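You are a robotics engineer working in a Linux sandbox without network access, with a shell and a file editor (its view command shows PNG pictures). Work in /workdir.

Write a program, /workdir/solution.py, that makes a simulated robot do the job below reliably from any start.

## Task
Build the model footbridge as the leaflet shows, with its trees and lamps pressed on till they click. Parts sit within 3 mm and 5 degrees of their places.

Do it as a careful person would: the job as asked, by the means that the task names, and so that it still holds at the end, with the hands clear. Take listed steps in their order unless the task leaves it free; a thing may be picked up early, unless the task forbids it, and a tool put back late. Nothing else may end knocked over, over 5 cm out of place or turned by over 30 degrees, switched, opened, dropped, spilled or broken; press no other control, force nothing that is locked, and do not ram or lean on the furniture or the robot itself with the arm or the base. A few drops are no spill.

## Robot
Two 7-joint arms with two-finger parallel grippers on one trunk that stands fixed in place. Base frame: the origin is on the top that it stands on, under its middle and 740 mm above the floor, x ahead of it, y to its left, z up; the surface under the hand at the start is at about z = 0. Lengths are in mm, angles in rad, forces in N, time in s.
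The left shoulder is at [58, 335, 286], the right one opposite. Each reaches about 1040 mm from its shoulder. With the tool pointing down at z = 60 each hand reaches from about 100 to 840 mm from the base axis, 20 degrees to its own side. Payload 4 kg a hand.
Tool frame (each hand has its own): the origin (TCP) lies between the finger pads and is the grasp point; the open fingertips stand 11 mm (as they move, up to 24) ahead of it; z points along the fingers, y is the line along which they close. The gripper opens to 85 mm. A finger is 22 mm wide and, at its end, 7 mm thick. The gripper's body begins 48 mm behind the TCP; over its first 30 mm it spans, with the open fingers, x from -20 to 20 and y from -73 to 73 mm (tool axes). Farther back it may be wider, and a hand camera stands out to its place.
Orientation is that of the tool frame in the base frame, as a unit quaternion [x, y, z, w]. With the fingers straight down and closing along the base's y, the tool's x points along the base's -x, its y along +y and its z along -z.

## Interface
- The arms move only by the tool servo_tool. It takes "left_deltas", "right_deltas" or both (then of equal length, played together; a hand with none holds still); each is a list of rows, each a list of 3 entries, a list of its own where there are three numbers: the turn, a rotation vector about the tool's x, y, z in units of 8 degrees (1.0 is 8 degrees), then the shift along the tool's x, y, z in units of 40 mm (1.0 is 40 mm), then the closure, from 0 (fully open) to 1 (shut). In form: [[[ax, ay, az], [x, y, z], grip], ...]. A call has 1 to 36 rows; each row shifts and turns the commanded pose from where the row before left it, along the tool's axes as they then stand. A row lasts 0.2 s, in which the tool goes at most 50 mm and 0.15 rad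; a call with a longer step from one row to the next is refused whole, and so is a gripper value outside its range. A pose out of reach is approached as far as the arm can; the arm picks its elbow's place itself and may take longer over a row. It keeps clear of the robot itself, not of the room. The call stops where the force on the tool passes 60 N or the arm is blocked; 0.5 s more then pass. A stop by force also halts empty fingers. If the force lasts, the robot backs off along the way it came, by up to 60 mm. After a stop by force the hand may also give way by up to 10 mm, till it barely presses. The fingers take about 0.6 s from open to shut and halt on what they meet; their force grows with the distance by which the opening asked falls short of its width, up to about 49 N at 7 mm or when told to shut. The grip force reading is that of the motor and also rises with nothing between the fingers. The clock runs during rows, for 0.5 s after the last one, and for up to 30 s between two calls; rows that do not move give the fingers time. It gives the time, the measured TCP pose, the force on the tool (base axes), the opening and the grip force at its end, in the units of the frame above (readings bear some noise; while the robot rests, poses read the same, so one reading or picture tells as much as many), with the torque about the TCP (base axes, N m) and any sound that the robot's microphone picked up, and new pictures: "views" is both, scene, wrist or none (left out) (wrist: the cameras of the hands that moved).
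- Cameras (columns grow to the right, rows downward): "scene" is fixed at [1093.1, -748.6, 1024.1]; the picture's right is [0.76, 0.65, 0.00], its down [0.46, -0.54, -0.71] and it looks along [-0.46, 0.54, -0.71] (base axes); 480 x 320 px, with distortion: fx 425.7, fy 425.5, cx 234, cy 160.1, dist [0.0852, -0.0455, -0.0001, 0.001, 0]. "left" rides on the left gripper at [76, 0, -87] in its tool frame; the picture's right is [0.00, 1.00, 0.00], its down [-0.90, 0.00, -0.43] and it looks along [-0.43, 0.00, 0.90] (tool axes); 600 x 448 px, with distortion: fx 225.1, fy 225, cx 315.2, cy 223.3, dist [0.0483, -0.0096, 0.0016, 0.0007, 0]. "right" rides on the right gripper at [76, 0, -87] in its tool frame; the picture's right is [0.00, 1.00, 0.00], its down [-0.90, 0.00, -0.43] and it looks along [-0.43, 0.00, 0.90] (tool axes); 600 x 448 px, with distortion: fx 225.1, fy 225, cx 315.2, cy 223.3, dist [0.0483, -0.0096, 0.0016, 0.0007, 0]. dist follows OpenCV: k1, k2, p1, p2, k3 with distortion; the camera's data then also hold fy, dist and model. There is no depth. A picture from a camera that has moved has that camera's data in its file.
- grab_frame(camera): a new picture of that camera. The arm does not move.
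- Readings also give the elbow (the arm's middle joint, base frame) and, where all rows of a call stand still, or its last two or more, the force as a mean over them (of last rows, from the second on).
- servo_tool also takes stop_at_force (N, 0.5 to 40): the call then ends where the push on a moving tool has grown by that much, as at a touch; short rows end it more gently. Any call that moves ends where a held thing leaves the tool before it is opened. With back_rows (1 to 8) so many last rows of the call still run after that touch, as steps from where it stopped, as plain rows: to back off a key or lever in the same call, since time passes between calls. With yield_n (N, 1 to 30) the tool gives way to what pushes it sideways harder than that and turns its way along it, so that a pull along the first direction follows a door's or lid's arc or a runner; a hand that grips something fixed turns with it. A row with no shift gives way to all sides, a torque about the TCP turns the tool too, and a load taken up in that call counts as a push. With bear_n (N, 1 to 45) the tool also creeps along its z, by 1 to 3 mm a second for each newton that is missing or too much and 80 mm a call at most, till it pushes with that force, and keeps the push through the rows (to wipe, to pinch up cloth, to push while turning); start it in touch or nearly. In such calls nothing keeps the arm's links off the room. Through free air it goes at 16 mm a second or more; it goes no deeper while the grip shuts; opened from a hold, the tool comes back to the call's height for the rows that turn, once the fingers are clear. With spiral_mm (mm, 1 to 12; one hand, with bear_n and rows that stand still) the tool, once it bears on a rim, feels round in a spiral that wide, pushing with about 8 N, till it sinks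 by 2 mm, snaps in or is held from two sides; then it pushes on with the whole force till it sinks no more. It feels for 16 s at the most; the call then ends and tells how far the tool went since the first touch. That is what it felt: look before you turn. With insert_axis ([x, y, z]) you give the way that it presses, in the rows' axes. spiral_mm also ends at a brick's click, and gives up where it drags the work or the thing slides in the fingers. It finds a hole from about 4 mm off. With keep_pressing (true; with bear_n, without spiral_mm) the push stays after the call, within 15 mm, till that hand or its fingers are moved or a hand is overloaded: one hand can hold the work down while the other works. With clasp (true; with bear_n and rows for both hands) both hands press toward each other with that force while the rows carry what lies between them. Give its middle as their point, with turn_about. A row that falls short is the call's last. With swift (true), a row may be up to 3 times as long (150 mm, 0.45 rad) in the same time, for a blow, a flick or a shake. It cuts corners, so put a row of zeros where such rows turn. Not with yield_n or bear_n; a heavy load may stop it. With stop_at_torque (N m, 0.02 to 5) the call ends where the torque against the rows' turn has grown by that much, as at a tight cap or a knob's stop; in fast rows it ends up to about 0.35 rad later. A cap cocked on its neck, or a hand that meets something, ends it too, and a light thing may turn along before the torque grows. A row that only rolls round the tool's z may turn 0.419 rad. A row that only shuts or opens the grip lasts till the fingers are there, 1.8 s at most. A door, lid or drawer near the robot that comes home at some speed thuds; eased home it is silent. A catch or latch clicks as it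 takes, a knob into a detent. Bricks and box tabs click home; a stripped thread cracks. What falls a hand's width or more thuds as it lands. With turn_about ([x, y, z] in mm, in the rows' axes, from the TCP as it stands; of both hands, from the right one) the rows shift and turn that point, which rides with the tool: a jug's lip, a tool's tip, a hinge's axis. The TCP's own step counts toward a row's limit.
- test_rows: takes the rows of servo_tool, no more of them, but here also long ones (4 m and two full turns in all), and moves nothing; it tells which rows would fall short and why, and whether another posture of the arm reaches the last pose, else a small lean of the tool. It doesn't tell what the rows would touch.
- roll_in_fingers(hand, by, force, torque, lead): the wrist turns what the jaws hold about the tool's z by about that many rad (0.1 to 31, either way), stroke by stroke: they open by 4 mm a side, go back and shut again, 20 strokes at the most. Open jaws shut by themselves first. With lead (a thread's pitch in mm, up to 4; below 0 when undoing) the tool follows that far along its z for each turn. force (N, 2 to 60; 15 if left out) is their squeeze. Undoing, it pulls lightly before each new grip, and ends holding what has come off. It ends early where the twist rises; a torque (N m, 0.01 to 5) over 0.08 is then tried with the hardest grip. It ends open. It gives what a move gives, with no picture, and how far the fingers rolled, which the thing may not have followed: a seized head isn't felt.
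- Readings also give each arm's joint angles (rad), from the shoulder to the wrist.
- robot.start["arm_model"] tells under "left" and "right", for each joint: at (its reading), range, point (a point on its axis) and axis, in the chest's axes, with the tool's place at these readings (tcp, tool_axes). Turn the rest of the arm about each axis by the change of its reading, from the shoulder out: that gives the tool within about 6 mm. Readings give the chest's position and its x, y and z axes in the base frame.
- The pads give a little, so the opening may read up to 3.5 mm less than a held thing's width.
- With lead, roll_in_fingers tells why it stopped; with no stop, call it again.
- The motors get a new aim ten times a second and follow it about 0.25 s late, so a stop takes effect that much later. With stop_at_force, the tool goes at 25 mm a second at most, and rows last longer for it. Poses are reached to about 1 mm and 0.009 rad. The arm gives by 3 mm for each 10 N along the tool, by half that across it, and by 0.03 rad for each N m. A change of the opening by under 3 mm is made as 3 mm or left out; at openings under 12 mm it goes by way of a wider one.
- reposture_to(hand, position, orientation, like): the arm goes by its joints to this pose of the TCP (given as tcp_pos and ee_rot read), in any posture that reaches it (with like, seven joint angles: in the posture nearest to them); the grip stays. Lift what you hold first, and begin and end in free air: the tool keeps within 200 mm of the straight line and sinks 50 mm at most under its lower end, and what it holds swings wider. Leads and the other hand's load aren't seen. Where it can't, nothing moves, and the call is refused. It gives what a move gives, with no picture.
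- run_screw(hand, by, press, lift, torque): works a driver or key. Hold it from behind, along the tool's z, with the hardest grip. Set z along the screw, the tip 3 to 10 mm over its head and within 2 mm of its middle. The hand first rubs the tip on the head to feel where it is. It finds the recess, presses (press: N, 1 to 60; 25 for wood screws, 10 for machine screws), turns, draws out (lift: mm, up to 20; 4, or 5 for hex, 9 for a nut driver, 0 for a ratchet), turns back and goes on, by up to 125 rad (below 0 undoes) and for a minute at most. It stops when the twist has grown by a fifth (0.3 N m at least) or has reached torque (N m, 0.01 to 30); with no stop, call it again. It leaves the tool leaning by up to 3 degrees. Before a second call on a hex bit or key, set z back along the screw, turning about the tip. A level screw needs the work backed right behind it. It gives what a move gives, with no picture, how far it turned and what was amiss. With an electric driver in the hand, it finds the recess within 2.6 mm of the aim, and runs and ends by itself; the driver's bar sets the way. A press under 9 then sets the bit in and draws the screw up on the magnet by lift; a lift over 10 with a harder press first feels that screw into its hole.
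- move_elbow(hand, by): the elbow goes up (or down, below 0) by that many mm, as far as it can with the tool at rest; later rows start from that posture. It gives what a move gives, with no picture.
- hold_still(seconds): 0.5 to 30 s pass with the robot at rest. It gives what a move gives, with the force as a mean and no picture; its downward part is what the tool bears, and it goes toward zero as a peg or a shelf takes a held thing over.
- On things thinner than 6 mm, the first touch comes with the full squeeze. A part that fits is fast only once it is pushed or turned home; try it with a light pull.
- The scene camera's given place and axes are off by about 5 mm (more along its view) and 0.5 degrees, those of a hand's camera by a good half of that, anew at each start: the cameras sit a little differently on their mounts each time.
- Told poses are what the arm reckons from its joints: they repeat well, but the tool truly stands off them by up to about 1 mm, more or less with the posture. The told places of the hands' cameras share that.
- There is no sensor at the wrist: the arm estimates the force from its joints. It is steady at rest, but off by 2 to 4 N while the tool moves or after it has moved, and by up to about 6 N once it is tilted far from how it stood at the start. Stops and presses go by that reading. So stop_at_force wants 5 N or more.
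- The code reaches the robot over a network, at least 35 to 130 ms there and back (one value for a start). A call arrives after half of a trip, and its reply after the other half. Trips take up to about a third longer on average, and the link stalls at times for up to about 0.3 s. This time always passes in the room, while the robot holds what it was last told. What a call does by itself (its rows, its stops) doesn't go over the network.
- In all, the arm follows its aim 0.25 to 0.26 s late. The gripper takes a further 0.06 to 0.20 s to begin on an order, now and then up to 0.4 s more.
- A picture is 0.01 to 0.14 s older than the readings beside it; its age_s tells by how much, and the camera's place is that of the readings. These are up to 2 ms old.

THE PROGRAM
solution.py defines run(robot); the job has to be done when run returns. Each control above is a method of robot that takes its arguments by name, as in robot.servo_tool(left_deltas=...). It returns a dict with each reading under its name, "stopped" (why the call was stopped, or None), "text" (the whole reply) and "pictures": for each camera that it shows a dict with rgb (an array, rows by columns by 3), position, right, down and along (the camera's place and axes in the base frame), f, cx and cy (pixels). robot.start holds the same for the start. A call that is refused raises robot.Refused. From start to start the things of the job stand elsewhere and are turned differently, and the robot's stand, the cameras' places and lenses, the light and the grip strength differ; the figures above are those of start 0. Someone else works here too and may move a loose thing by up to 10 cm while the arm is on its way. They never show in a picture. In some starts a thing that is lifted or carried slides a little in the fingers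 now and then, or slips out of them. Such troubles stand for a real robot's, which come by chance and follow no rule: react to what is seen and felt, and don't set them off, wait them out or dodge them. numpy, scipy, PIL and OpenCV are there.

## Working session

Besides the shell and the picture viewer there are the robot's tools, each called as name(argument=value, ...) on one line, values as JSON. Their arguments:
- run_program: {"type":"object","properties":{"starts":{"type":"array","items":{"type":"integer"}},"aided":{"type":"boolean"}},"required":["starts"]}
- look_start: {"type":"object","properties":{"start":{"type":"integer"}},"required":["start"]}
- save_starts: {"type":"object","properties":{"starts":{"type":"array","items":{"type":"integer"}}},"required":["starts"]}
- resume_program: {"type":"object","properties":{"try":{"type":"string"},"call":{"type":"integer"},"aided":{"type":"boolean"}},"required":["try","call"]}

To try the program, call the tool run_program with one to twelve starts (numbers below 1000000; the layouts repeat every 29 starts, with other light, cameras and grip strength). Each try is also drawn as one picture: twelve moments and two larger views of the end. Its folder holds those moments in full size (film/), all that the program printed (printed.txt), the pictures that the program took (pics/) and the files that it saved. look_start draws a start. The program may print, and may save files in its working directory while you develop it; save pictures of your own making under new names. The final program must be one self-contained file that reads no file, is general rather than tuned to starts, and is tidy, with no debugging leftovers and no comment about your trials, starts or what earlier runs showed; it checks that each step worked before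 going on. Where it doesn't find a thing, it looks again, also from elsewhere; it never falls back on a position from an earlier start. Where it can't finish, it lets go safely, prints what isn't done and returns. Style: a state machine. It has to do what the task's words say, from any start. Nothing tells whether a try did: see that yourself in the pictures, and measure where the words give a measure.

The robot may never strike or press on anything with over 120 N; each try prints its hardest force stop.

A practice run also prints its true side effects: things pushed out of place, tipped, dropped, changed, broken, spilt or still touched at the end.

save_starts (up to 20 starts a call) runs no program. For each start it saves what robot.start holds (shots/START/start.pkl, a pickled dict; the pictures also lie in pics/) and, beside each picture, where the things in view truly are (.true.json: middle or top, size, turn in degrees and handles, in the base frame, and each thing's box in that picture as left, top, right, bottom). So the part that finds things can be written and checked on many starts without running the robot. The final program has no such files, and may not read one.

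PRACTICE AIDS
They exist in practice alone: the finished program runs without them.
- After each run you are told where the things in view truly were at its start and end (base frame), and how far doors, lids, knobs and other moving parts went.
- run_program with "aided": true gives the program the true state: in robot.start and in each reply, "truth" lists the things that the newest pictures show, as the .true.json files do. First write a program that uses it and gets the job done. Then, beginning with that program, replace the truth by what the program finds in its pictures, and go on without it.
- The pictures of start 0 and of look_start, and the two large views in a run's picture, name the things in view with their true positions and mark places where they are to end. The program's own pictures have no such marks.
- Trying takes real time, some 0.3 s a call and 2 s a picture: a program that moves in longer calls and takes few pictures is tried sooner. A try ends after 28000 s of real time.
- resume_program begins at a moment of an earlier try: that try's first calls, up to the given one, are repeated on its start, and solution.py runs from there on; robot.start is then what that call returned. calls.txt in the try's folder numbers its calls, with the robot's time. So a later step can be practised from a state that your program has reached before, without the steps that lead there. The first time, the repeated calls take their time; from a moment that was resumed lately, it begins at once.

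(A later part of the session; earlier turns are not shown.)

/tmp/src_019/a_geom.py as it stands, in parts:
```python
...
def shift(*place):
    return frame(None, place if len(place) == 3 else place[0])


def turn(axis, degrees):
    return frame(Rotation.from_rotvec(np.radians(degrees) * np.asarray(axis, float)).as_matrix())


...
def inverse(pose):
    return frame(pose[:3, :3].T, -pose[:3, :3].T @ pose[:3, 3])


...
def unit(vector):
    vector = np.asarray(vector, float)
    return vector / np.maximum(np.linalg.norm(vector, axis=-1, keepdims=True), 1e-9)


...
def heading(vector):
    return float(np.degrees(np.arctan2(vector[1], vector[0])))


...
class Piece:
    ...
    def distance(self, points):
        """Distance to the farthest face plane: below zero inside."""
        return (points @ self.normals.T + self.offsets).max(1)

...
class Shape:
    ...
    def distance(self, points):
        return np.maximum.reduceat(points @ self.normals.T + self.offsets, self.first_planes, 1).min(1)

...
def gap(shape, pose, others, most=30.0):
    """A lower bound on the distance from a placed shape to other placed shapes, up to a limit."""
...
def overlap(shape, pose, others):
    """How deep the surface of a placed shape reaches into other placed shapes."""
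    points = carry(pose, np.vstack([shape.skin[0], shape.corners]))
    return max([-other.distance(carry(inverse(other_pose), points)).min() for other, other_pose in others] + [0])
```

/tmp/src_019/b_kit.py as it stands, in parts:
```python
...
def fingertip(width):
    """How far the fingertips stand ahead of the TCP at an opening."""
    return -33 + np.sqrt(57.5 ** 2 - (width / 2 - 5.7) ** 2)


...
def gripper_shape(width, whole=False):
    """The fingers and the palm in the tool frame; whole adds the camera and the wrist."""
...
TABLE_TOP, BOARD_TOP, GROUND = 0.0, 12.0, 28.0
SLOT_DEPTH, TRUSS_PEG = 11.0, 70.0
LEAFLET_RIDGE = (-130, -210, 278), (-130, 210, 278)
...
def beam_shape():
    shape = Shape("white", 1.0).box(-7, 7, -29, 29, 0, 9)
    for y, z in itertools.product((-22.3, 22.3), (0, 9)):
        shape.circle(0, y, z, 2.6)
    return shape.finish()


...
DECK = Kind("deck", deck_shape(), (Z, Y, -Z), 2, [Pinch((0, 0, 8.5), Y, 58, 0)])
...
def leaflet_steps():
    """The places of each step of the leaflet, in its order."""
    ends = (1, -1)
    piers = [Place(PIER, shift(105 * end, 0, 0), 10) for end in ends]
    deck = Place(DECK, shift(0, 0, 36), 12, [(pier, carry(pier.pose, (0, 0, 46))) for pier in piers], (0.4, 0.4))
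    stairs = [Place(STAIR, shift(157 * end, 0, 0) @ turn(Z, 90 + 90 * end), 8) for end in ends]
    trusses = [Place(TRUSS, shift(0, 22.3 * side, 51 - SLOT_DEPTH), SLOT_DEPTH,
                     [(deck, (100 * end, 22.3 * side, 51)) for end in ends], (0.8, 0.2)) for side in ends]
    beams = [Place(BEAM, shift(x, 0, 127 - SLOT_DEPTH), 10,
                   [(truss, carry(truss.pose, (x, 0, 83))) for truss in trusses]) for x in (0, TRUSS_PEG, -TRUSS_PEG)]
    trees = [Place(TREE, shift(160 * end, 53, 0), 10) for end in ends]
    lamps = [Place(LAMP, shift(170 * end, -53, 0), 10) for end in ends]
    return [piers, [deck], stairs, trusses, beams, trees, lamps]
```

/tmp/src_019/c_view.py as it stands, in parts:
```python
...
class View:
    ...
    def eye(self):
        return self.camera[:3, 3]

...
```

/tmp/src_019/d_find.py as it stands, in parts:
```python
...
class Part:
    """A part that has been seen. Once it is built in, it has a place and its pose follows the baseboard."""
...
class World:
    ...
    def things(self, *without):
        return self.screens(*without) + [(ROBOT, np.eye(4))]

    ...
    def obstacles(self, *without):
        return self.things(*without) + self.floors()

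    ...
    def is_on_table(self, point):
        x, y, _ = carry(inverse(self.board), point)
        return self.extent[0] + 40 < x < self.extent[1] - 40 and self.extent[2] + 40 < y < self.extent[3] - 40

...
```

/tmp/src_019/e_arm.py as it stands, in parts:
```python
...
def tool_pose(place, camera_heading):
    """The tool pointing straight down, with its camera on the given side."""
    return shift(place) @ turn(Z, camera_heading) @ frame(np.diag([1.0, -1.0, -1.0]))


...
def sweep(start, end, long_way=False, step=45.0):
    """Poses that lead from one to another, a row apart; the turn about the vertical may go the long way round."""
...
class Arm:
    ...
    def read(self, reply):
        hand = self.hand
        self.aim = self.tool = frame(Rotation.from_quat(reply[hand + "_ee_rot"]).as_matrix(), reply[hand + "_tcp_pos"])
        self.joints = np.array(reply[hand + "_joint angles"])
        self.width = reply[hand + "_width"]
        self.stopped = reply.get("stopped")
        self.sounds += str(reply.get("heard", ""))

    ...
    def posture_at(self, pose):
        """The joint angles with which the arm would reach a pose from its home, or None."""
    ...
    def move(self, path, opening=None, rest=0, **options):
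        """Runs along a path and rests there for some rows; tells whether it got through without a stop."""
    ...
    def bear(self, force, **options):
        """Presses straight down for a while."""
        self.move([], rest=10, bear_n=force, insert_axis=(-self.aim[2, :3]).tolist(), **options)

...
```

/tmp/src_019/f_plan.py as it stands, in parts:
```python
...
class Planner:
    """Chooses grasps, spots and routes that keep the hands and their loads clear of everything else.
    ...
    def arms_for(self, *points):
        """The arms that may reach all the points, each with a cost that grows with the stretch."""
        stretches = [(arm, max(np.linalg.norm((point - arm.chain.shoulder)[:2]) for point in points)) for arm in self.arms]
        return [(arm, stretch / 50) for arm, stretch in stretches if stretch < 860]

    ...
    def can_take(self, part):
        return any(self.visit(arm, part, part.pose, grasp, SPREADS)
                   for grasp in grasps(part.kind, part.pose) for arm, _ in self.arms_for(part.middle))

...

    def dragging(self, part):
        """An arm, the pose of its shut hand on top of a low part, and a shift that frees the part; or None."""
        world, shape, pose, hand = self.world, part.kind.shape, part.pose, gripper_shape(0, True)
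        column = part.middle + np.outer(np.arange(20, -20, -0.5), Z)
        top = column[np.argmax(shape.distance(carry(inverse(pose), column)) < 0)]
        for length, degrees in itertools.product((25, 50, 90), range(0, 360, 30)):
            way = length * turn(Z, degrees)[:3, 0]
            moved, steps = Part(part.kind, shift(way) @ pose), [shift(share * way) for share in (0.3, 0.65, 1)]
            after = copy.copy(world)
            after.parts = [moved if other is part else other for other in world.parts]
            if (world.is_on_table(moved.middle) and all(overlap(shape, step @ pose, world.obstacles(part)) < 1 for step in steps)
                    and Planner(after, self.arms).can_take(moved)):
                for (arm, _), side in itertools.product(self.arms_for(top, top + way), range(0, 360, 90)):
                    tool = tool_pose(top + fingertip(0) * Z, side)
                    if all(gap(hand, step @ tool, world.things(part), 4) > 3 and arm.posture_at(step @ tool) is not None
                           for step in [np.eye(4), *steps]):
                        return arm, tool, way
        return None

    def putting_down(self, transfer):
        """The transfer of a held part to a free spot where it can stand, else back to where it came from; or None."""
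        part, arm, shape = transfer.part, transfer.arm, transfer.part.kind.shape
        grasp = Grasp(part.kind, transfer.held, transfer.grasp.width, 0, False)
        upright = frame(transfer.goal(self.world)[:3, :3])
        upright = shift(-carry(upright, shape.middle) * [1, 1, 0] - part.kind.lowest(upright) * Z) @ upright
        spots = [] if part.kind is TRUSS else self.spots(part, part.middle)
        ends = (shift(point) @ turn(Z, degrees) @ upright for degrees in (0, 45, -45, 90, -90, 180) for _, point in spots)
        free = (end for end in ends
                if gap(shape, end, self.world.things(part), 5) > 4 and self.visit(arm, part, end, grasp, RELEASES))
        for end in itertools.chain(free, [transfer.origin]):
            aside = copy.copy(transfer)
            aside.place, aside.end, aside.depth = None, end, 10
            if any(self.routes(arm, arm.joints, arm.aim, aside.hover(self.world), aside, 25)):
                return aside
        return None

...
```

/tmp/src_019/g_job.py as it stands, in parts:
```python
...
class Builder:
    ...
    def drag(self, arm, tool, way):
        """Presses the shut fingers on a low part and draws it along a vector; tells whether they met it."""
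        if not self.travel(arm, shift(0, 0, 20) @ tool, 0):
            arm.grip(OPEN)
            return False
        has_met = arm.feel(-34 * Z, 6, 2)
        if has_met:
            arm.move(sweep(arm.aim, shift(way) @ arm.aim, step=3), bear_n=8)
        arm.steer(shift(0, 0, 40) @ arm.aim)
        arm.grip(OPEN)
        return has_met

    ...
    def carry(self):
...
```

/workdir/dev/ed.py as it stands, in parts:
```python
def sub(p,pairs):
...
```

```bash
cd /workdir && cat src/e_arm.py; cat dev/hooks.py dev/x_drag.py dev/x_drop.py dev/ed.py dev/lg.sh
```

```text
# ---------------------------------------------------------------- the arms

OPEN = 85.3


def tool_pose(place, camera_heading):
    """The tool pointing straight down, with its camera on the given side."""
    return shift(place) @ turn(Z, camera_heading) @ frame(np.diag([1.0, -1.0, -1.0]))


def attitude(pose):
    """How the tool leans from straight down, as a rotation vector, and the heading of its camera."""
    lean = aligning(-Z, pose[:3, 2])
    return rotvec(lean), heading(lean[:3, :3].T @ pose[:3, 0])


def sweep(start, end, long_way=False, step=45.0):
    """Poses that lead from one to another, a row apart; the turn about the vertical may go the long way round."""
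    (lean, side), (last_lean, last_side) = attitude(start), attitude(end)
    spin = (last_side - side + 180) % 360 - 180
    spin -= 360 * np.sign(spin) * long_way
    angle = 1.15 * np.linalg.norm(last_lean - lean) + np.radians(abs(spin))
    count = int(np.ceil(max(apart(start, end)[0] / step, angle / 0.145, 1e-6)))
    return [twist([*(lean + t * (last_lean - lean)), *(start[:3, 3] + t * (end[:3, 3] - start[:3, 3]))])
            @ tool_pose((0, 0, 0), side + t * spin) for t in np.arange(1, count + 1) / count]


def at_height(pose, height):
    return shift(0, 0, max(height - pose[2, 3], 0)) @ pose


def rows(path, opening):
    """The rows of servo_tool that lead from a path's first pose along the others."""
    steps = [inverse(a) @ b for a, b in zip(path, path[1:])]
    return [[(rotvec(step) / np.radians(8)).tolist(), (step[:3, 3] / 40).tolist(), 1 - opening / OPEN] for step in steps]


class Chain:
    """The joints of one arm, to foresee how it follows a path; the fence lists balls that its links keep off."""

    def __init__(self, model, chest):
        self.zero, self.limits = np.array(model["at"]), np.array(model["range"])
        self.points = carry(chest, model["point"])
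        self.axes = np.array(model["axis"]) @ chest[:3, :3].T
        self.tool = chest @ frame(np.array(model["tool_axes"]).T, model["tcp"])
        self.shoulder = self.points[1]
        self.fence = np.zeros((0, 4))

    def forward(self, joints):
        """The tool's pose, and a point on each joint's axis with that axis."""
        turns = np.tile(np.eye(4), (7, 1, 1))
        turns[:, :3, :3] = Rotation.from_rotvec(self.axes * (joints - self.zero)[:, None]).as_matrix()
        turns[:, :3, 3] = self.points - np.einsum("nij,nj->ni", turns[:, :3, :3], self.points)
        links = np.array(list(itertools.accumulate(turns, np.matmul)))
        points = np.einsum("nij,nj->ni", links[:, :3, :3], self.points) + links[:, :3, 3]
        return links[-1] @ self.tool, points, np.einsum("nij,nj->ni", links[:, :3, :3], self.axes)

    def solve(self, joints, pose):
        """The posture nearest to the given one that reaches a pose close by, or None."""
        for _ in range(7):
            tool, points, axes = self.forward(joints)
            miss = np.concatenate([(pose - tool)[:3, 3] / 300, rotvec(pose[:3, :3] @ tool[:3, :3].T)])
            if np.abs(miss).max() < 0.004:
                return joints
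            rates = np.hstack([np.cross(axes, tool[:3, 3] - points) / 300, axes])
            joints = joints + rates @ np.linalg.solve(rates.T @ rates + 1e-3 * np.eye(6), miss)
        return None

    def links(self, joints):
        """Points along the upper arm and the forearm."""
        shoulder, elbow, wrist = self.forward(joints)[1][1::2]
        return np.vstack([np.linspace(shoulder, elbow, 20), np.linspace(elbow, wrist, 20)])

    def room(self, joints):
        """How far the joints are from their stops, and the middle of the links from the fence."""
        margins = np.ptp(self.limits, axis=1) / 2 - np.abs(joints - self.limits.mean(1))
        clearances = np.linalg.norm(self.links(joints)[:, None] - self.fence[:, :3], axis=2) - self.fence[:, 3]
        return np.array([min(margins.min(), joints[3] - 0.24), clearances.min(initial=np.inf)])

    def follows(self, joints, path):
        """Whether the arm gets along a path by the least joint motion, with no joint running out."""
        least = np.minimum((0.04, 52), self.room(joints) - (0.02, 2))
        for pose in path:
            joints = self.solve(joints, pose)
            if joints is None or np.any(self.room(joints) < least):
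                return False
        return True


class Arm:
    """One arm with its gripper and camera; tool is the measured pose and aim the commanded one."""

    def __init__(self, robot, hand):
        self.robot, self.hand, self.side = robot, hand, 1 if hand == "left" else -1
        start = robot.start
        self.chain = Chain(start["arm_model"][hand], frame(np.array(start["chest axes"]).T, start["chest position"]))
        self.home = shift(self.chain.shoulder * [1, 1, 0]) @ tool_pose((345, 180 * self.side, 330), 0)
        self.home_joints = np.array([-0.48, 0.2, 0, 1.6, 0, 1.34, 0.48])
        self.opening, self.sounds = OPEN, ""
        self.read(start)
        self.mount = Mount(start["pictures"][hand], self.tool)

    def read(self, reply):
        hand = self.hand
        self.aim = self.tool = frame(Rotation.from_quat(reply[hand + "_ee_rot"]).as_matrix(), reply[hand + "_tcp_pos"])
        self.joints = np.array(reply[hand + "_joint angles"])
        self.width = reply[hand + "_width"]
        self.stopped = reply.get("stopped")
        self.sounds += str(reply.get("heard", ""))

    @property
    def body(self):
        return gripper_shape(round(self.width), True), self.tool

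    def posture_at(self, pose):
        """The joint angles with which the arm would reach a pose from its home, or None."""
        joints = self.home_joints
        for between in sweep(self.home, pose)[::-3][::-1]:
            joints = self.chain.solve(joints, between)
            if joints is None:
                return None
        joints = (joints + np.pi) % (2 * np.pi) - np.pi
        return joints if np.all(self.chain.room(joints) > (0.14, 64)) else None

    def take_home_posture(self):
        """Goes home by the joints, which also sets the elbow back over the hand."""
        try:
            self.read(self.robot.reposture_to(hand=self.hand, position=self.home[:3, 3].tolist(),
                                              orientation=Rotation.from_matrix(self.home[:3, :3]).as_quat().tolist(),
                                              like=self.home_joints.tolist()))
        except self.robot.Refused:
            return False
        return not self.stopped

    def can_run(self, path):
        """Whether the robot itself expects to reach every pose of a path."""
        poses = path[::-(len(path) // 36 + 1)][::-1]
        try:
            reply = self.robot.test_rows(**{self.hand + "_deltas": rows([self.aim, *poses], self.opening)})
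        except self.robot.Refused:
            return False
        return "fall short" not in reply["text"]

    def move(self, path, opening=None, rest=0, **options):
        """Runs along a path and rests there for some rows; tells whether it got through without a stop."""
        if opening is not None:
            self.opening = float(np.clip(opening, 0, OPEN))
        path = [self.aim, *path]
        path += path[-1:] * rest
        for first in range(0, len(path) - 1, 36):
            stretch = path[first:first + 37]
            self.read(self.robot.servo_tool(**{self.hand + "_deltas": rows(stretch, self.opening)}, **options))
            distance, angle = apart(self.tool, stretch[-1])
            if self.stopped or distance > 10 or angle > 3:
                return False
            if distance < 1.5 and angle < 1:
                self.aim = blend(stretch[-1], self.tool, 0.3)
        return True

    def steer(self, pose, opening=None, step=25):
        return self.move(sweep(self.aim, pose, step=step), opening, rest=2)

    def grip(self, opening):
        self.move([], opening, rest=3)

    def feel(self, way, force, step):
        """Shifts the tool by a vector till it meets something with a force; tells whether it did."""
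        start = self.aim
        if self.move(sweep(start, shift(way) @ start, step=step), stop_at_force=force):
            return False
        on_line = shift(unit(way) * ((self.tool - start)[:3, 3] @ unit(way))) @ start
        if apart(on_line, self.tool)[0] < 1.5:
            self.aim = blend(on_line, self.tool, 0.3)
        return True

    def bear(self, force, **options):
        """Presses straight down for a while."""
        self.move([], rest=10, bear_n=force, insert_axis=(-self.aim[2, :3]).tolist(), **options)

    @property
    def has_bumped(self):
        return bool(self.stopped) and "left the tool" not in self.stopped

    @property
    def heard_click(self):
        return "click" in self.sounds or "snap" in self.sounds

    def view(self, picture=None):
        picture = picture or self.robot.grab_frame(camera=self.hand)["pictures"][self.hand]
        return View(picture, self.mount, self.tool, self.width)


# ---- development hooks
import pickle, time, traceback
import warnings; warnings.filterwarnings('ignore',message='Gimbal')
np.set_printoptions(precision=2, suppress=True, linewidth=200)
LOG=open('log.txt','w'); SNAPS=[]; B=[None]; CUR=['']; CALLS=[0]
def log(*a): print(*a,file=LOG,flush=True)
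def pshow(T): return '%s r%s'%(T[:3,3],np.degrees(rotvec(T)))
def eshow(T): return '%s e%s'%(T[:3,3].round(1),np.degrees(Rotation.from_matrix(T[:3,:3]).as_euler('xyz')).round(1))
def wsnap():
    b=B[0]; w=b.world; j=b.transfer
    return dict(baseboard=w.baseboard,board=w.board,leaflet=w.leaflet,extent=w.extent,
        parts=[(p.kind.name,p.pose,w.places.index(p.place) if p.place else None) for p in w.parts],
        job=j and dict(kind=j.part.kind.name,index=w.parts.index(j.part) if j.part in w.parts else None,held=j.held,planned=j.grasp.held,width=j.grasp.width,place=w.places.index(j.place) if j.place else None,end=j.end,hand=j.arm.hand),
        mounts={a.hand:(a.mount.error,a.mount.board_hue) for a in b.arms},arms={a.hand:(a.tool,a.joints,a.width) for a in b.arms})
def wrap(owner,name,after):
    old=owner[name] if isinstance(owner,dict) else getattr(owner,name)
    def new(*a,**k):
        r=old(*a,**k); after(r,*a,**k); return r
    if isinstance(owner,dict): owner[name]=new
    else: setattr(owner,name,new)
def on_view(v,arm,picture=None):
    n=len(SNAPS); cv2.imwrite('v%03d.png'%n,np.ascontiguousarray(v.rgb[:,:,::-1]))
    pic=dict(right=v.told[:3,0],down=v.told[:3,1],along=v.told[:3,2],position=v.told[:3,3],f=v.focal[0],fy=v.focal[1],cx=v.centre[0],cy=v.centre[1],dist=v.dist)
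    SNAPS.append(dict(pic=pic,hand=arm.hand,tool=arm.tool,width=arm.width,state=CUR[0],world=wsnap())); v.number=n
    log('  view',n,arm.hand)
wrap(Arm,'view',on_view)
def on_read(r,arm,reply):
    if B[0] is None: return
    CALLS[0]+=1; j=B[0].transfer; extra=''
    if j and CUR[0] in('align','seat','press') and j.arm is arm:
        try:
            g=j.goal(B[0].world); p=arm.tool@j.held; extra=' off %s %.2f'%(B[0].world.baseboard[:3,:3].T@(p-g)[:3,3],apart(p,g)[1])
        except Exception: pass
    odd={k:v for k,v in reply.items() if not k.startswith(('left','right','chest','stopped in','stops so')) and k not in('t','text','stopped','pictures','arm_model')}
    log('  t%.1f %s tcp%s w%.1f g%.0f F%s%s %s %s'%(reply['t'],arm.hand[0],arm.tool[:3,3].round(1),arm.width,reply[arm.hand+'_gripper_force'],np.round(reply[arm.hand+'_ft_force'],0),extra,(reply.get('stopped') or '').replace('the force on the tool changed by as much as was asked','touch')[:200].split('; the commanded')[0],odd or ''))
    known=('t:','left_','right_','chest')
    rest=[l for l in reply.get('text','').split('\n') if l.strip() and not l.startswith(known) and 'joints allow' not in l and not l.startswith(('stopped in','heard','stops so','the '))]
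    if rest: log('     text:',' | '.join(rest)[:400])
wrap(Arm,'read',on_read)
wrap(Marks,'follow',lambda r,m,view,held,*a,**k: log('  slide: best %.2f held %.2f'%m.debug[:2],pshow(m.debug[2]@inverse(held)),'SLID'*int(r[1])))
wrap(globals(),'hold_support',lambda r,view,shape,held,*a: log('  hold: from planned',pshow(held@inverse(B[0].transfer.grasp.held)),'support %.2f'%r))
wrap(globals(),'settle',lambda r,kind,views,pose,levels,screens,*a,**k: CUR[0]=='approach' and log('  settle: change %.1f %.1f'%kind.mismatch(r,pose),'support %.2f %d'%edge_support(views,kind.shape,r,screens)))
wrap(World,'fit_baseboard',lambda r,w,views,*a: log('  baseboard',r is not None and eshow(r),'support %.2f %d'%edge_support(views,BASEBOARD.shape,w.baseboard if r is None else r,w.screens())))
wrap(World,'refit',lambda r,w,part,*a,**k: log('  refit',part.kind.name,eshow(inverse(w.baseboard)@part.pose),'support',r and round(r,2)))
wrap(World,'forget',lambda r,w,part: log('  FORGET',part.kind.name,part.middle.round()))
wrap(World,'calibrate',lambda r,w,views: log('  calibrate',r,len(views),pshow(views[0].mount.error),eshow(w.baseboard)))
wrap(World,'find_missing',lambda r,w,views,*a,**k: log('\n'.join('  part %s %s %s %s'%(p.kind.name,p.middle.round(1),eshow(p.pose).split(' e')[1],'%.2f c%.2f'%(p.seen.support,p.seen.colour) if hasattr(p,'seen') else '') for p in w.parts if not p.place)))
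def on_plan(j,pl,places,patience):
    if j:
        tool=j.part.pose@inverse(j.held); end=j.goal(pl.world)@inverse(j.held)
        log('  plan'+'!'*(patience>1)+'BOLD'*(patience>4),j.part.kind.name,j.part.middle.round(),j.arm.hand,'place',pl.world.places.index(j.place) if j.place else eshow(j.end),'cost %.0f width %d open %.0f/%.0f lean %.0f/%.0f cam %.0f/%.0f'%(j.cost,j.grasp.width,j.opening,j.release,lean(tool),lean(end),attitude(tool)[1],attitude(end)[1]),'tcp in part',inverse(j.held)[:3,3])
wrap(Planner,'next_transfer',on_plan)
wrap(Planner,'making_way',lambda j,pl,part: on_plan(j,pl,None,2))
wrap(Planner,'dragging',lambda r,pl,part: log('  DRAG',r and (r[0].hand,eshow(r[1]),r[2])))
wrap(World,'way_onto_board',lambda r,w: log('  way onto board',r))
wrap(Builder,'drive',lambda r,b,arm,end,*a,**k: r or log('  NO DRIVE',arm.hand,eshow(end),arm.joints,k))
def can_run(self,path):
    poses = path[::-(len(path) // 36 + 1)][::-1]
    try: reply = self.robot.test_rows(**{self.hand + "_deltas": rows([self.aim, *poses], self.opening)})
    except self.robot.Refused as e: log('  CANT refused',str(e)[:200]); return False
    if "fall short" in reply["text"]: log('  CANT',reply["text"][:300].replace('\n',' '))
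    return "fall short" not in reply["text"]
Arm.can_run=can_run
def staged(name):
    old=getattr(Builder,name)
    def new(self):
        CUR[0]=name; t=time.process_time(); log(name.upper()); r=old(self)
        if time.process_time()-t>3: log('  cpu %.0f s'%(time.process_time()-t))
        return r
    setattr(Builder,name,new)
for s_ in State:
    if s_ is not State.DONE: staged(s_.name.lower())
exec(EXTRA) if 'EXTRA' in globals() else None
wrap(Builder,'setback',lambda r,b,reason,*a,**k: log('  SETBACK',reason))
def run(robot):
    b=Builder(robot); B[0]=b
    try: b.run()
    except Exception: traceback.print_exc(file=LOG); print(traceback.format_exc()[-900:])
    finally:
        pickle.dump(dict(snaps=SNAPS,end=wsnap(),start={k:v for k,v in robot.start.items() if k!='pictures'}),open('snaps.pkl','wb')); LOG.flush()
        print('views',len(SNAPS),'calls',CALLS[0],'cpu %.0f'%time.process_time())

# ---- stress test: lets the deck fall right beside the baseboard
DONE_=[False]
def open_places(self):
    return next(filter(None,([p for p in self.steps[i] if p.part is None] for i in (0,1))),[])
World.open_places=open_places
old_carry=Builder.carry
def carry_(self):
    j=self.transfer; w=self.world
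    if j.place and j.part.kind is DECK and not DONE_[0]:
        DONE_[0]=True; arm=j.arm; bench=facing_robot(w.baseboard); rng=np.random.default_rng(int(abs(self.arms[0].mount.error[0,3])*1e5))
        local=inverse(bench)@j.origin
        pose=bench@shift(np.clip(local[0,3],-70,70),-99-rng.uniform(2,9),14)@turn(Z,180*(local[0,0]<0)+rng.uniform(-1,1))
        arm.steer(shift(0,0,20)@arm.aim); arm.steer(pose@inverse(j.held)); arm.grip(j.grasp.width+14); arm.grip(0)
        if self.has_slipped_out(): return self.lost('slipped out')
    return old_carry(self)
Builder.carry=carry_

# ---- stress test: lets parts fall on their way, and skips steps
DROPS=dict(DROPS); RNG=[None]
def open_places(self):
    return next(filter(None,([p for p in self.steps[i] if p.part is None] for i in STEPS)),[])
World.open_places=open_places
old_carry=Builder.carry
def carry_(self):
    j=self.transfer; k=j.part.kind.name
    if RNG[0] is None: RNG[0]=np.random.default_rng(int(abs(self.arms[0].mount.error[0,3])*1e5))
    if j.place and DROPS.get(k,0)>0 and RNG[0].random()<CHANCE:
        DROPS[k]-=1; arm=j.arm
        for o in self.arms:
            if o is not arm: self.park(o)
        path=next(self.planner.routes(arm,arm.joints,arm.aim,j.hover(self.world),j,400),None)
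        if path:
            n=RNG[0].integers(1,len(path)+1); arm.move(path[:n]); arm.grip(j.grasp.width+14); arm.grip(0)
            log('  DROPPED',k,n,len(path),carry(arm.tool@j.held,j.part.kind.shape.middle)); print('dropped',k,carry(arm.tool@j.held,j.part.kind.shape.middle).round())
            if self.has_slipped_out(): return self.lost('slipped out')
    return old_carry(self)
Builder.carry=carry_
def sub(p,pairs):
    p='/workdir/'+p; s=open(p).read()
    for a,b in pairs:
        if isinstance(a,tuple):
            i=s.index(a[0]); j=s.index(a[1],i) if a[1] else len(s); s=s[:i]+b+s[j:]
        else:
            assert s.count(a)==1,(p,a,s.count(a)); s=s.replace(a,b)
    open(p,'w').write(s)
#!/bin/bash
# lg.sh run pattern before after [nth]: log lines round the nth match
f=$(ls -d /workdir/runs/$1*/ | head -1)log.txt; [ -d /workdir/runs/$1 ] && f=/workdir/runs/$1/log.txt; n=$(grep -n "$2" $f | sed -n "${5:-1}p" | cut -d: -f1); a=$((n-$3)); [ $a -lt 1 ] && a=1
sed -n "${a},$((n+$4))p" $f | grep -v "^  view\|^  cpu" | sed 's/\[ */[/g; s/ *\]/]/g; s/  */ /g; s/\. / /g; s/\.\]/]/g; s/stopped in row \([0-9]*\) ([a-z]* hand)/row\1/; s/support/s/' | cut -c1-200
```

```bash
cd /workdir && cat src/c_view.py
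```

```text
# ---------------------------------------------------------------- pictures

# Each paint, lit and shaded, as logarithms of red/green, blue/green and brightness against the lit project board,
# and the spread of its hue.
PAINTS = {
    "board": ((0.0, 0.0, 0.08), (0.01, -0.03, -0.8), 0.032),
    "table": ((-0.21, 0.22, 0.02), (-0.18, 0.18, -0.8), 0.03),
    "water": ((-0.5, 0.46, -0.1), (-0.5, 0.44, -0.8), 0.06),
    "grass": ((-0.31, -0.24, -0.15), (-0.33, -0.26, -0.8), 0.055),
    "path": ((-0.07, 0.1, 0.1), (-0.05, 0.07, -0.3), 0.025),
    "leaf": ((-0.5, -0.39, -0.6), (-0.44, -0.36, -1.5), 0.075),
    "wood": ((0.13, -0.18, 0.0), (0.18, -0.25, -1.5), 0.055),
    "red": ((0.5, 0.12, -0.45), (0.63, 0.0, -1.4), 0.11),
    "clay": ((0.07, 0.09, -0.55), (0.11, 0.03, -1.5), 0.04),
    "grey": ((-0.12, 0.25, 0.35), (-0.03, 0.1, -1.05), 0.035),
    "white": ((-0.12, 0.25, 0.35), (-0.08, 0.14, -0.15), 0.04),
    "black": ((-0.08, 0.21, -1.15), (-0.05, 0.17, -2.4), 0.06),
}


def told_pose(picture):
    left, _, right = np.linalg.svd(np.stack([picture["right"], picture["down"], picture["along"]], 1))
    return frame(left @ right, picture["position"])


def ahead_of(corners, depth):
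    """Points that span the part of a convex body whose z is beyond a depth."""
    front, back = corners[corners[:, 2] > depth, None], corners[corners[:, 2] <= depth]
    cuts = front + (back - front) * (front[..., 2:] - depth) / (front - back)[..., 2:]
    return np.vstack([front[:, 0], *cuts])


class Mount:
    """How a camera is told to sit on its carrier, how far it is off that, and the project board's hue in it."""

    def __init__(self, picture, tool=np.eye(4)):
        self.told = inverse(tool) @ told_pose(picture)
        self.error = np.eye(4)
        self.board_hue = np.array([0.12, -0.3])


class View:
    """One picture with its camera; tool and width tell where the camera's own gripper is."""

    def __init__(self, picture, mount, tool=None, width=None):
        self.rgb = np.asarray(picture["rgb"])[:, :, :3]
        self.mount = mount
        self.told = mount.told if tool is None else tool @ mount.told
        self.focal = np.array([picture["f"], picture.get("fy", picture["f"])], float)
        self.centre = np.array([picture["cx"], picture["cy"]], float)
        self.dist = np.array(picture.get("dist", np.zeros(5)), float)
        self.size = np.array(self.rgb.shape[1::-1])
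        self.tool, self.width = tool, width
        smooth = cv2.GaussianBlur(self.rgb.astype(np.float32), (0, 0), 0.6)
        self.tone = smooth @ np.array([[0.35, 1.2, -0.5], [0.45, -1.2, -0.5], [0.2, 0, 1.0]], np.float32)
        self.matrix = np.array([[self.focal[0], 0, self.centre[0]], [0, self.focal[1], self.centre[1]], [0, 0, 1]])

    @property
    def camera(self):
        return self.told @ self.mount.error

    @property
    def eye(self):
        return self.camera[:3, 3]

    def project(self, points):
        """Pixels of points in the base frame, and whether each lies in the picture."""
        camera = self.camera
        local = (points - camera[:3, 3]) @ camera[:3, :3]
        flat = local[:, :2] / np.maximum(local[:, 2:], 1.0)
        far = np.sum(flat ** 2, 1)
        flat = flat / np.sqrt(np.maximum(far / 3.6, 1))[:, None]
        x, y = flat.T
        r2 = x * x + y * y
        k1, k2, p1, p2, k3 = self.dist
        radial = 1 + r2 * (k1 + r2 * (k2 + r2 * k3))
        pixels = np.stack([x * radial + 2 * p1 * x * y + p2 * (r2 + 2 * x * x),
                           y * radial + p1 * (r2 + 2 * y * y) + 2 * p2 * x * y], 1) * self.focal + self.centre
        inside = (local[:, 2] > 10) & (far < 3.6) & np.all((pixels > 2) & (pixels < self.size - 3), 1)
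        return pixels, inside

    def rays(self, pixels):
        return unit(np.hstack([(pixels - self.centre) / self.focal, np.ones((len(pixels), 1))]) @ self.camera[:3, :3].T)

    def on_level(self, pixels, height):
        """Where pixels of the undistorted picture meet a height."""
        rays = self.rays(pixels)
        return self.eye + rays * ((height - self.eye[2]) / np.minimum(rays[:, 2], -0.02))[:, None]

    def gradient(self, points):
        """Change of the pixel with the point, as an array of 2 x 3 matrices."""
        pixels = self.project(points)[0]
        return np.stack([(self.project(points + 0.05 * axis)[0] - pixels) / 0.05 for axis in (X, Y, Z)], 2)

    def sees(self, points, others=()):
        """Whether points show in the picture, hidden neither by the own gripper nor by other things."""
        seen = self.project(points)[1]
        screens = [(shape, pose, 0.5) for shape, pose in others]
        if self.tool is not None:
            screens.append((gripper_shape(round(self.width)), self.tool, 1.0))
        for shape, pose, grown in screens:
            if seen.any():
                back = inverse(pose)
                seen[seen] = ~shape.hides(carry(back, points[seen]), carry(back, self.eye), grown)
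        return seen

    def covered(self, placed, margin=1):
        """The pixels of the undistorted picture that placed shapes cover."""
        mask = np.zeros(self.size[::-1], np.uint8)
        for shape, pose in placed:
            to_pixels = np.eye(4)
            to_pixels[:3] = self.matrix @ (inverse(self.camera) @ pose)[:3]
            for piece in shape.pieces:
                local = ahead_of(carry(to_pixels, piece.corners), 5)
                if len(local):
                    pixels = local[:, :2] / local[:, 2:]
                    cv2.fillConvexPoly(mask, cv2.convexHull(np.int32(np.round(4 * pixels))), 1, cv2.LINE_8, 2)
        return cv2.dilate(mask, np.ones((2 * margin + 1,) * 2, np.uint8)) > 0

    def outside(self, pose, x0, x1, y0, y1):
        """The pixels of the undistorted picture that miss a rectangle in the x-y plane of a pose."""
        to_plane = np.linalg.inv(self.matrix @ (inverse(self.camera) @ pose)[:3, [0, 1, 3]])
        columns, rows = np.arange(self.size[0]), np.arange(self.size[1])[:, None]
        x, y, w = (a * columns + (b * rows + c) for a, b, c in to_plane)
        return (x < x0 * w) | (x > x1 * w) | (y < y0 * w) | (y > y1 * w)

    def colours(self):
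        """The undistorted picture as hue and brightness against the project board."""
        flat = cv2.undistort(cv2.GaussianBlur(self.rgb.astype(np.float32), (0, 0), 0.6), self.matrix, self.dist)
        logs = np.log(flat + 8)
        colours = np.stack([logs[..., 0] - logs[..., 1], logs[..., 2] - logs[..., 1], logs.mean(2)], 2)
        bright = colours[::3, ::3][colours[::3, ::3, 2] > 4.5]
        level = 5.27
        for reach in (0.1, 0.07, 0.05, 0.04):
            near = bright[np.linalg.norm(bright[:, :2] - self.mount.board_hue, axis=1) < reach]
            if len(near) > 500:
                self.mount.board_hue, level = near[:, :2].mean(0), np.percentile(near[:, 2], 70)
        return colours - np.float32([*self.mount.board_hue, level])

    @cached_property
    def evidence(self):
        """For each paint, how far each undistorted pixel speaks for it (up to 100) or against it (down to -100)."""
        colours, shares = self.colours(), {}
        for paint, (lit, shaded, spread) in PAINTS.items():
            scale = np.float32([1 / spread, 1 / spread, 1 / 0.15])
            offset, way = (colours - np.float32(lit)) * scale, np.float32(np.subtract(shaded, lit)) * scale
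            offset -= np.clip(offset @ way / (way @ way), 0, 1)[..., None] * way
            shares[paint] = (1 + np.einsum("ijk,ijk->ij", offset, offset) / 8) ** -5
        total = sum(shares.values()) - np.minimum(shares["grey"], shares["white"]) + 0.003
        blind = cv2.undistort(np.ones(total.shape, np.float32), self.matrix, self.dist) < 0.99
        blind[[0, -1]] = blind[:, [0, -1]] = True
        if self.tool is not None:
            blind |= self.covered([(gripper_shape(round(self.width)), self.tool)], 5)
        evidence = {}
        for paint, share in shares.items():
            bare = sum(shares[ground] for ground in ("board", "table", "water", "grass", "path") if ground != paint)
            evidence[paint] = np.where(blind, 0, np.round((130 * share - 70 * bare) / total - 30)).astype(np.int8)
        return evidence


def sample(image, pixels):
    """Bilinear lookup of an array of pixels whose last axis is column and row."""
    grid = np.asarray(pixels, np.float32).reshape(-1, 2)
    count = len(grid)
    grid = np.vstack([grid, np.zeros((-count % 256 if count else 256, 2), np.float32)]).reshape(-1, 256, 2)
    values = cv2.remap(image, grid, None, cv2.INTER_LINEAR, borderMode=cv2.BORDER_REPLICATE)
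    return values.reshape(-1, *image.shape[2:])[:count].reshape(np.shape(pixels)[:-1] + image.shape[2:])


def visible_edges(view, shape, pose, others=()):
    """The shape's edge samples that show in a view: points in its own frame, pixels and pixel normals."""
    points, along = shape.outline(carry(inverse(pose), view.eye))
    world = carry(pose, points)
    seen = view.sees(world, others)
    points, world, along = points[seen], world[seen], along[seen] @ pose[:3, :3].T
    pixels = view.project(world)[0]
    tangents = view.project(world + 0.1 * along)[0] - pixels
    lengthy = np.abs(np.sum(along * unit(world - view.eye), 1)) < 0.96
    normals = unit(tangents) @ np.array([[0.0, 1.0], [-1.0, 0.0]])
    return points[lengthy], pixels[lengthy], normals[lengthy]


def scan(image, pixels, normals, reach):
    """The picture along each normal, in half pixels, smoothed along the edge."""
    steps = np.arange(-2 * reach - 2, 2 * reach + 3) / 2
    line = pixels[:, None] + steps[None, :, None] * normals[:, None]
    side = (normals @ np.array([[0.0, 1.0], [-1.0, 0.0]]))[:, None]
    return (sample(image, line - side) + sample(image, line) + sample(image, line + side)) / 3, steps


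def best_peaks(strength, steps, reach):
    """Offset and height of the peak in each row that is both strong and near."""
    middle = strength[:, 1:-1]
    peak = (middle >= strength[:, :-2]) & (middle > strength[:, 2:])
    merit = np.sqrt(np.maximum(middle, 0)) * peak * np.exp(-0.5 * (steps[1:-1] / (0.8 * reach)) ** 2)
    row, best = np.arange(len(middle)), merit.argmax(1)
    before, at, after = strength[row, best], strength[row, best + 1], strength[row, best + 2]
    fine = 0.25 * (before - after) / np.minimum(before - 2 * at + after, -1e-9)
    return steps[best + 1] + np.clip(fine, -0.5, 0.5), at * (merit[row, best] > 0)


def sharpness(step, brightness):
    """How surely a step in tone is an edge, from 0 to 1."""
    contrast = step / (brightness + 40)
    return contrast ** 2 / (contrast ** 2 + 0.05 ** 2)


def match_edges(view, pixels, normals, reach):
    """Offsets along the normals to the picture's edges, and a weight for each."""
    tones, steps = scan(view.tone, pixels, normals, reach)
    strength = np.linalg.norm(tones[:, 2:] - tones[:, :-2], axis=2)
    offsets, height = best_peaks(strength, steps[1:-1], reach)
    return offsets, sharpness(height, tones[:, :, 0].mean(1))


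class Prior:
    """What is known of a pose beforehand: spreads of turn (degrees) and shift (mm) in the given axes."""

    def __init__(self, pose, degrees, mm, axes=np.eye(3), about=(0, 0, 0)):
        self.pose, self.about = pose, np.array(about, float)
        self.scale = np.zeros((6, 6))
        self.scale[:3, :3] = axes[:3, :3].T / (np.radians(degrees) * np.ones(3))[:, None]
        self.scale[3:, 3:] = axes[:3, :3].T / (mm * np.ones(3))[:, None]

    def residual(self, pose):
        moved = carry(pose, self.about) - carry(self.pose, self.about)
        return self.scale @ np.concatenate([rotvec(pose[:3, :3] @ self.pose[:3, :3].T), moved])


def fit(views, shape, pose, prior, reaches=(4, 3, 2, 2), others=(), calibrate=False):
    """Moves a pose till the shape's edges lie on the pictures' edges; with calibrate, the mount moves too."""
    mount_scale = np.diag([1 / 0.01] * 3 + [1 / 4.0] * 3)
    for reach in reaches:
        matches = []
        for view in views:
            points, pixels, normals = visible_edges(view, shape, pose, others)
            if len(points) > 3:
                offsets, weights = match_edges(view, pixels, normals, reach)
                pull = np.einsum("ni,nij->nj", normals, view.gradient(carry(pose, points)))
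                matches.append((view, points, pixels + offsets[:, None] * normals, normals, weights, pull))
        if not matches:
            return pose
        for spread in (0.8 * reach, 0.5 * reach, 0.3 * reach, 0.25 * reach):
            pivot = carry(pose, prior.about)
            system, wanted = np.zeros((12, 12)), np.zeros(12)
            for view, points, targets, normals, weights, pull in matches:
                world = carry(pose, points)
                misses = np.sum((targets - view.project(world)[0]) * normals, 1)
                rows = np.hstack([np.cross(world - pivot, pull), pull, np.zeros((len(pull), 6))])
                if calibrate:
                    axes = view.camera[:3, :3]
                    rows[:, 6:] = -np.hstack([np.cross(world - view.eye, pull) @ axes, pull @ axes])
                weighted = rows * (weights / (1 + (misses / spread) ** 2) ** 2)[:, None]
                system += weighted.T @ rows
                wanted += weighted.T @ misses
            system[:6, :6] += prior.scale.T @ prior.scale
            wanted[:6] -= prior.scale.T @ prior.residual(pose)
            system[6:, 6:] += mount_scale ** 2
            if calibrate:
                mount = views[0].mount
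                wanted[6:] -= mount_scale ** 2 @ np.concatenate([rotvec(mount.error), mount.error[:3, 3]])
            step = np.linalg.solve(system, wanted)
            pose = shift(pivot) @ twist(step[:6]) @ shift(-pivot) @ pose
            if calibrate:
                mount.error = mount.error @ twist(step[6:])
    return pose


def borne_out(view, pixels, normals):
    """How well the picture bears out an edge at each pixel, from 0 to 1."""
    offsets, weights = match_edges(view, pixels, normals, 2)
    return weights * np.exp(-0.5 * (offsets / 0.7) ** 2)


def edge_support(views, shape, pose, others=()):
    """The share of the shape's visible edges that the pictures bear out, and how many millimetres of edge showed."""
    shares = np.concatenate([[]] + [borne_out(view, *visible_edges(view, shape, pose, others)[1:]) for view in views])
    return shares.sum() / max(len(shares), 1), len(shares) * shape.step


def best_borne_out(views, shape, poses, others):
    return max(poses, key=lambda pose: edge_support(views, shape, pose, others)[0])


class Palette:
    """Scores poses of a shape by the colours that they cover, in pictures where other things are blanked out."""

    def __init__(self, views, shape, blanks=None):
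        points, normals, paints = shape.skin
        self.paints = list(dict.fromkeys(paints[np.isin(paints, list(PAINTS))]))
        kept = np.isin(paints, self.paints)
        self.points = np.float32(np.vstack([points[kept].T, np.ones(kept.sum())]))
        self.faces = np.float32(np.vstack([normals[kept].T, -np.sum(points * normals, 1)[kept]]))
        self.layers = np.array([self.paints.index(paint) for paint in paints[kept]])
        self.views, self.middle, self.by_rim = views, shape.middle, "table" in self.paints
        self.maps = [np.array([view.evidence[paint] for paint in self.paints]) for view in views]
        for maps, blank in zip(self.maps, blanks or ()):
            maps[:, blank] = 0

    def lookup(self, index, local, layers):
        """The evidence (-1 to 1) at points in a camera's axes; their coordinates lie along the second last axis."""
        view, maps = self.views[index], self.maps[index]
        depth = np.maximum(local[..., 2, :], np.float32(1))
        columns, rows = (np.clip(local[..., i, :] / depth * np.float32(view.focal[i]) + np.float32(view.centre[i] + 0.5),
                                 0, view.size[i] - 1).astype(np.int32) for i in (0, 1))
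        return maps.ravel().take((layers * view.size[1] + rows) * view.size[0] + columns) * np.float32(0.01)

    def scores(self, poses):
        """The summed evidence of each pose; for a thing that is known by its rim, the mean."""
        total, shown = np.hstack([self.sums(poses[first:first + 1000]) for first in range(0, len(poses), 1000)])
        return total / (shown + 0.05 * len(self.views)) if self.by_rim else total

    def sums(self, poses):
        """For each pose, the evidence summed over the area that it shows, and that area where it isn't blank."""
        total, shown = np.zeros(len(poses)), np.zeros(len(poses))
        for index, view in enumerate(self.views):
            in_camera = np.float32(inverse(view.camera)[:3] @ poses)
            eyes = np.einsum("nji,nj->ni", poses[:, :3, :3], view.eye - poses[:, :3, 3])
            sight = np.hstack([eyes, np.ones((len(eyes), 1))]) / np.linalg.norm(eyes - self.middle, axis=1)[:, None]
            areas = np.maximum(np.float32(sight) @ self.faces, 0)
            values = self.lookup(index, (in_camera.reshape(-1, 4) @ self.points).reshape(len(poses), 3, -1), self.layers)
            if self.paints == ["white"]:
                areas *= poses[:, 2, :3] @ unit(self.faces[:3].T).T > 0.6
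            total += np.sum(values * areas, 1)
            shown += np.sum((values != 0) * areas, 1)
        return total, shown

    def seeds(self, height, random):
        """Points up to a height that have the shape's main paint in most pictures."""
        layer = np.bincount(self.layers).argmax()
        found = []
        for view, maps in zip(self.views, self.maps):
            pixels = np.argwhere(maps[layer] > 40)[:, ::-1]
            if len(pixels):
                found.append(view.on_level(random.choice(pixels, 4000), random.uniform(0, height, 4000)))
        points = np.vstack(found + [np.zeros((0, 3))])
        votes = sum(self.lookup(index, carry(inverse(view.camera), points).T, layer)
                    for index, view in enumerate(self.views))
        return points[votes > 0.4], votes[votes > 0.4]
```

```bash
cd /workdir && python3 - <<'E'
exec(open('/workdir/dev/ed.py').read())
sub('src/f_plan.py',[(("    def dragging(self, part):","    def putting_down"),'''    def dragging(self, part):
        """An arm, the pose of its shut hand on a lying part, and a shift across that frees the part; or None.

        A round part rolls under the fingers. The deck is drawn by a slot, into which they reach with one edge.
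        """
        world, shape, pose, hand = self.world, part.kind.shape, part.pose, gripper_shape(0, True)
        column = part.middle + np.outer(np.arange(20, -20, -0.5), Z)
        top = column[np.argmax(shape.distance(carry(inverse(pose), column)) < 0)]
        for length, sign in itertools.product((25, 16, 50, 90, 10), (1, -1)):
            ahead = unit(sign * pose[:3, 1] * [1, 1, 0])
            moved = Part(part.kind, shift(length * ahead) @ pose)
            steps, after = [shift(share * length * ahead) for share in (0.3, 0.65, 1)], copy.copy(world)
            after.parts = [moved if other is part else other for other in world.parts]
            if (not world.is_on_table(moved.middle) or not Planner(after, self.arms).can_take(moved)
                    or any(overlap(shape, step @ pose, world.obstacles(part)) > 1.5 for step in steps)):
                continue
            hook = shift(SLOT_SIDE * ahead) @ turn(np.cross(Z, ahead), 25) @ shift(-11 * ahead)
            for (arm, _), side in itertools.product(self.arms_for(top, moved.middle), (180, 0)):
                tool = tool_pose(fingertip(0) * Z, heading(ahead) + side)
                tool = shift(top) @ (hook @ tool if part.kind is DECK else tool)
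                if all(gap(hand, step @ tool, world.things(part), 4) > 3 and arm.posture_at(step @ tool) is not None
                       for step in [np.eye(4), *steps]):
                    return arm, tool, (length + 2) * ahead
        return None

''')])
sub('src/b_kit.py',[("SLOT_DEPTH, TRUSS_PEG = 11.0, 70.0","SLOT_SIDE, SLOT_DEPTH, TRUSS_PEG = 22.3, 11.0, 70.0"),
 ("(-22.3, 22.3), (0, 9)","(-SLOT_SIDE, SLOT_SIDE), (0, 9)"),
 ("shift(0, 22.3 * side, 51 - SLOT_DEPTH)","shift(0, SLOT_SIDE * side, 51 - SLOT_DEPTH)"),
 ("(100 * end, 22.3 * side, 51)","(100 * end, SLOT_SIDE * side, 51)")])
sub('src/g_job.py',[("            arm.move(sweep(arm.aim, shift(way) @ arm.aim, step=3), bear_n=8)\n","            arm.bear(8, sweep(arm.aim, shift(way) @ arm.aim, step=3))\n")])
sub('src/e_arm.py',[(("    def bear(self, force, **options):","    @property\n    def has_bumped"),'''    def bear(self, force, path=(), **options):
        """Presses straight down, along a path or for a while."""
        self.move(path, rest=2 if path else 10, bear_n=force, insert_axis=(-self.aim[2, :3]).tolist(), **options)

''')])
E
dev/build.sh dev/hooks.py dev/x_drag.py
```

```text
2412 solution.py
```

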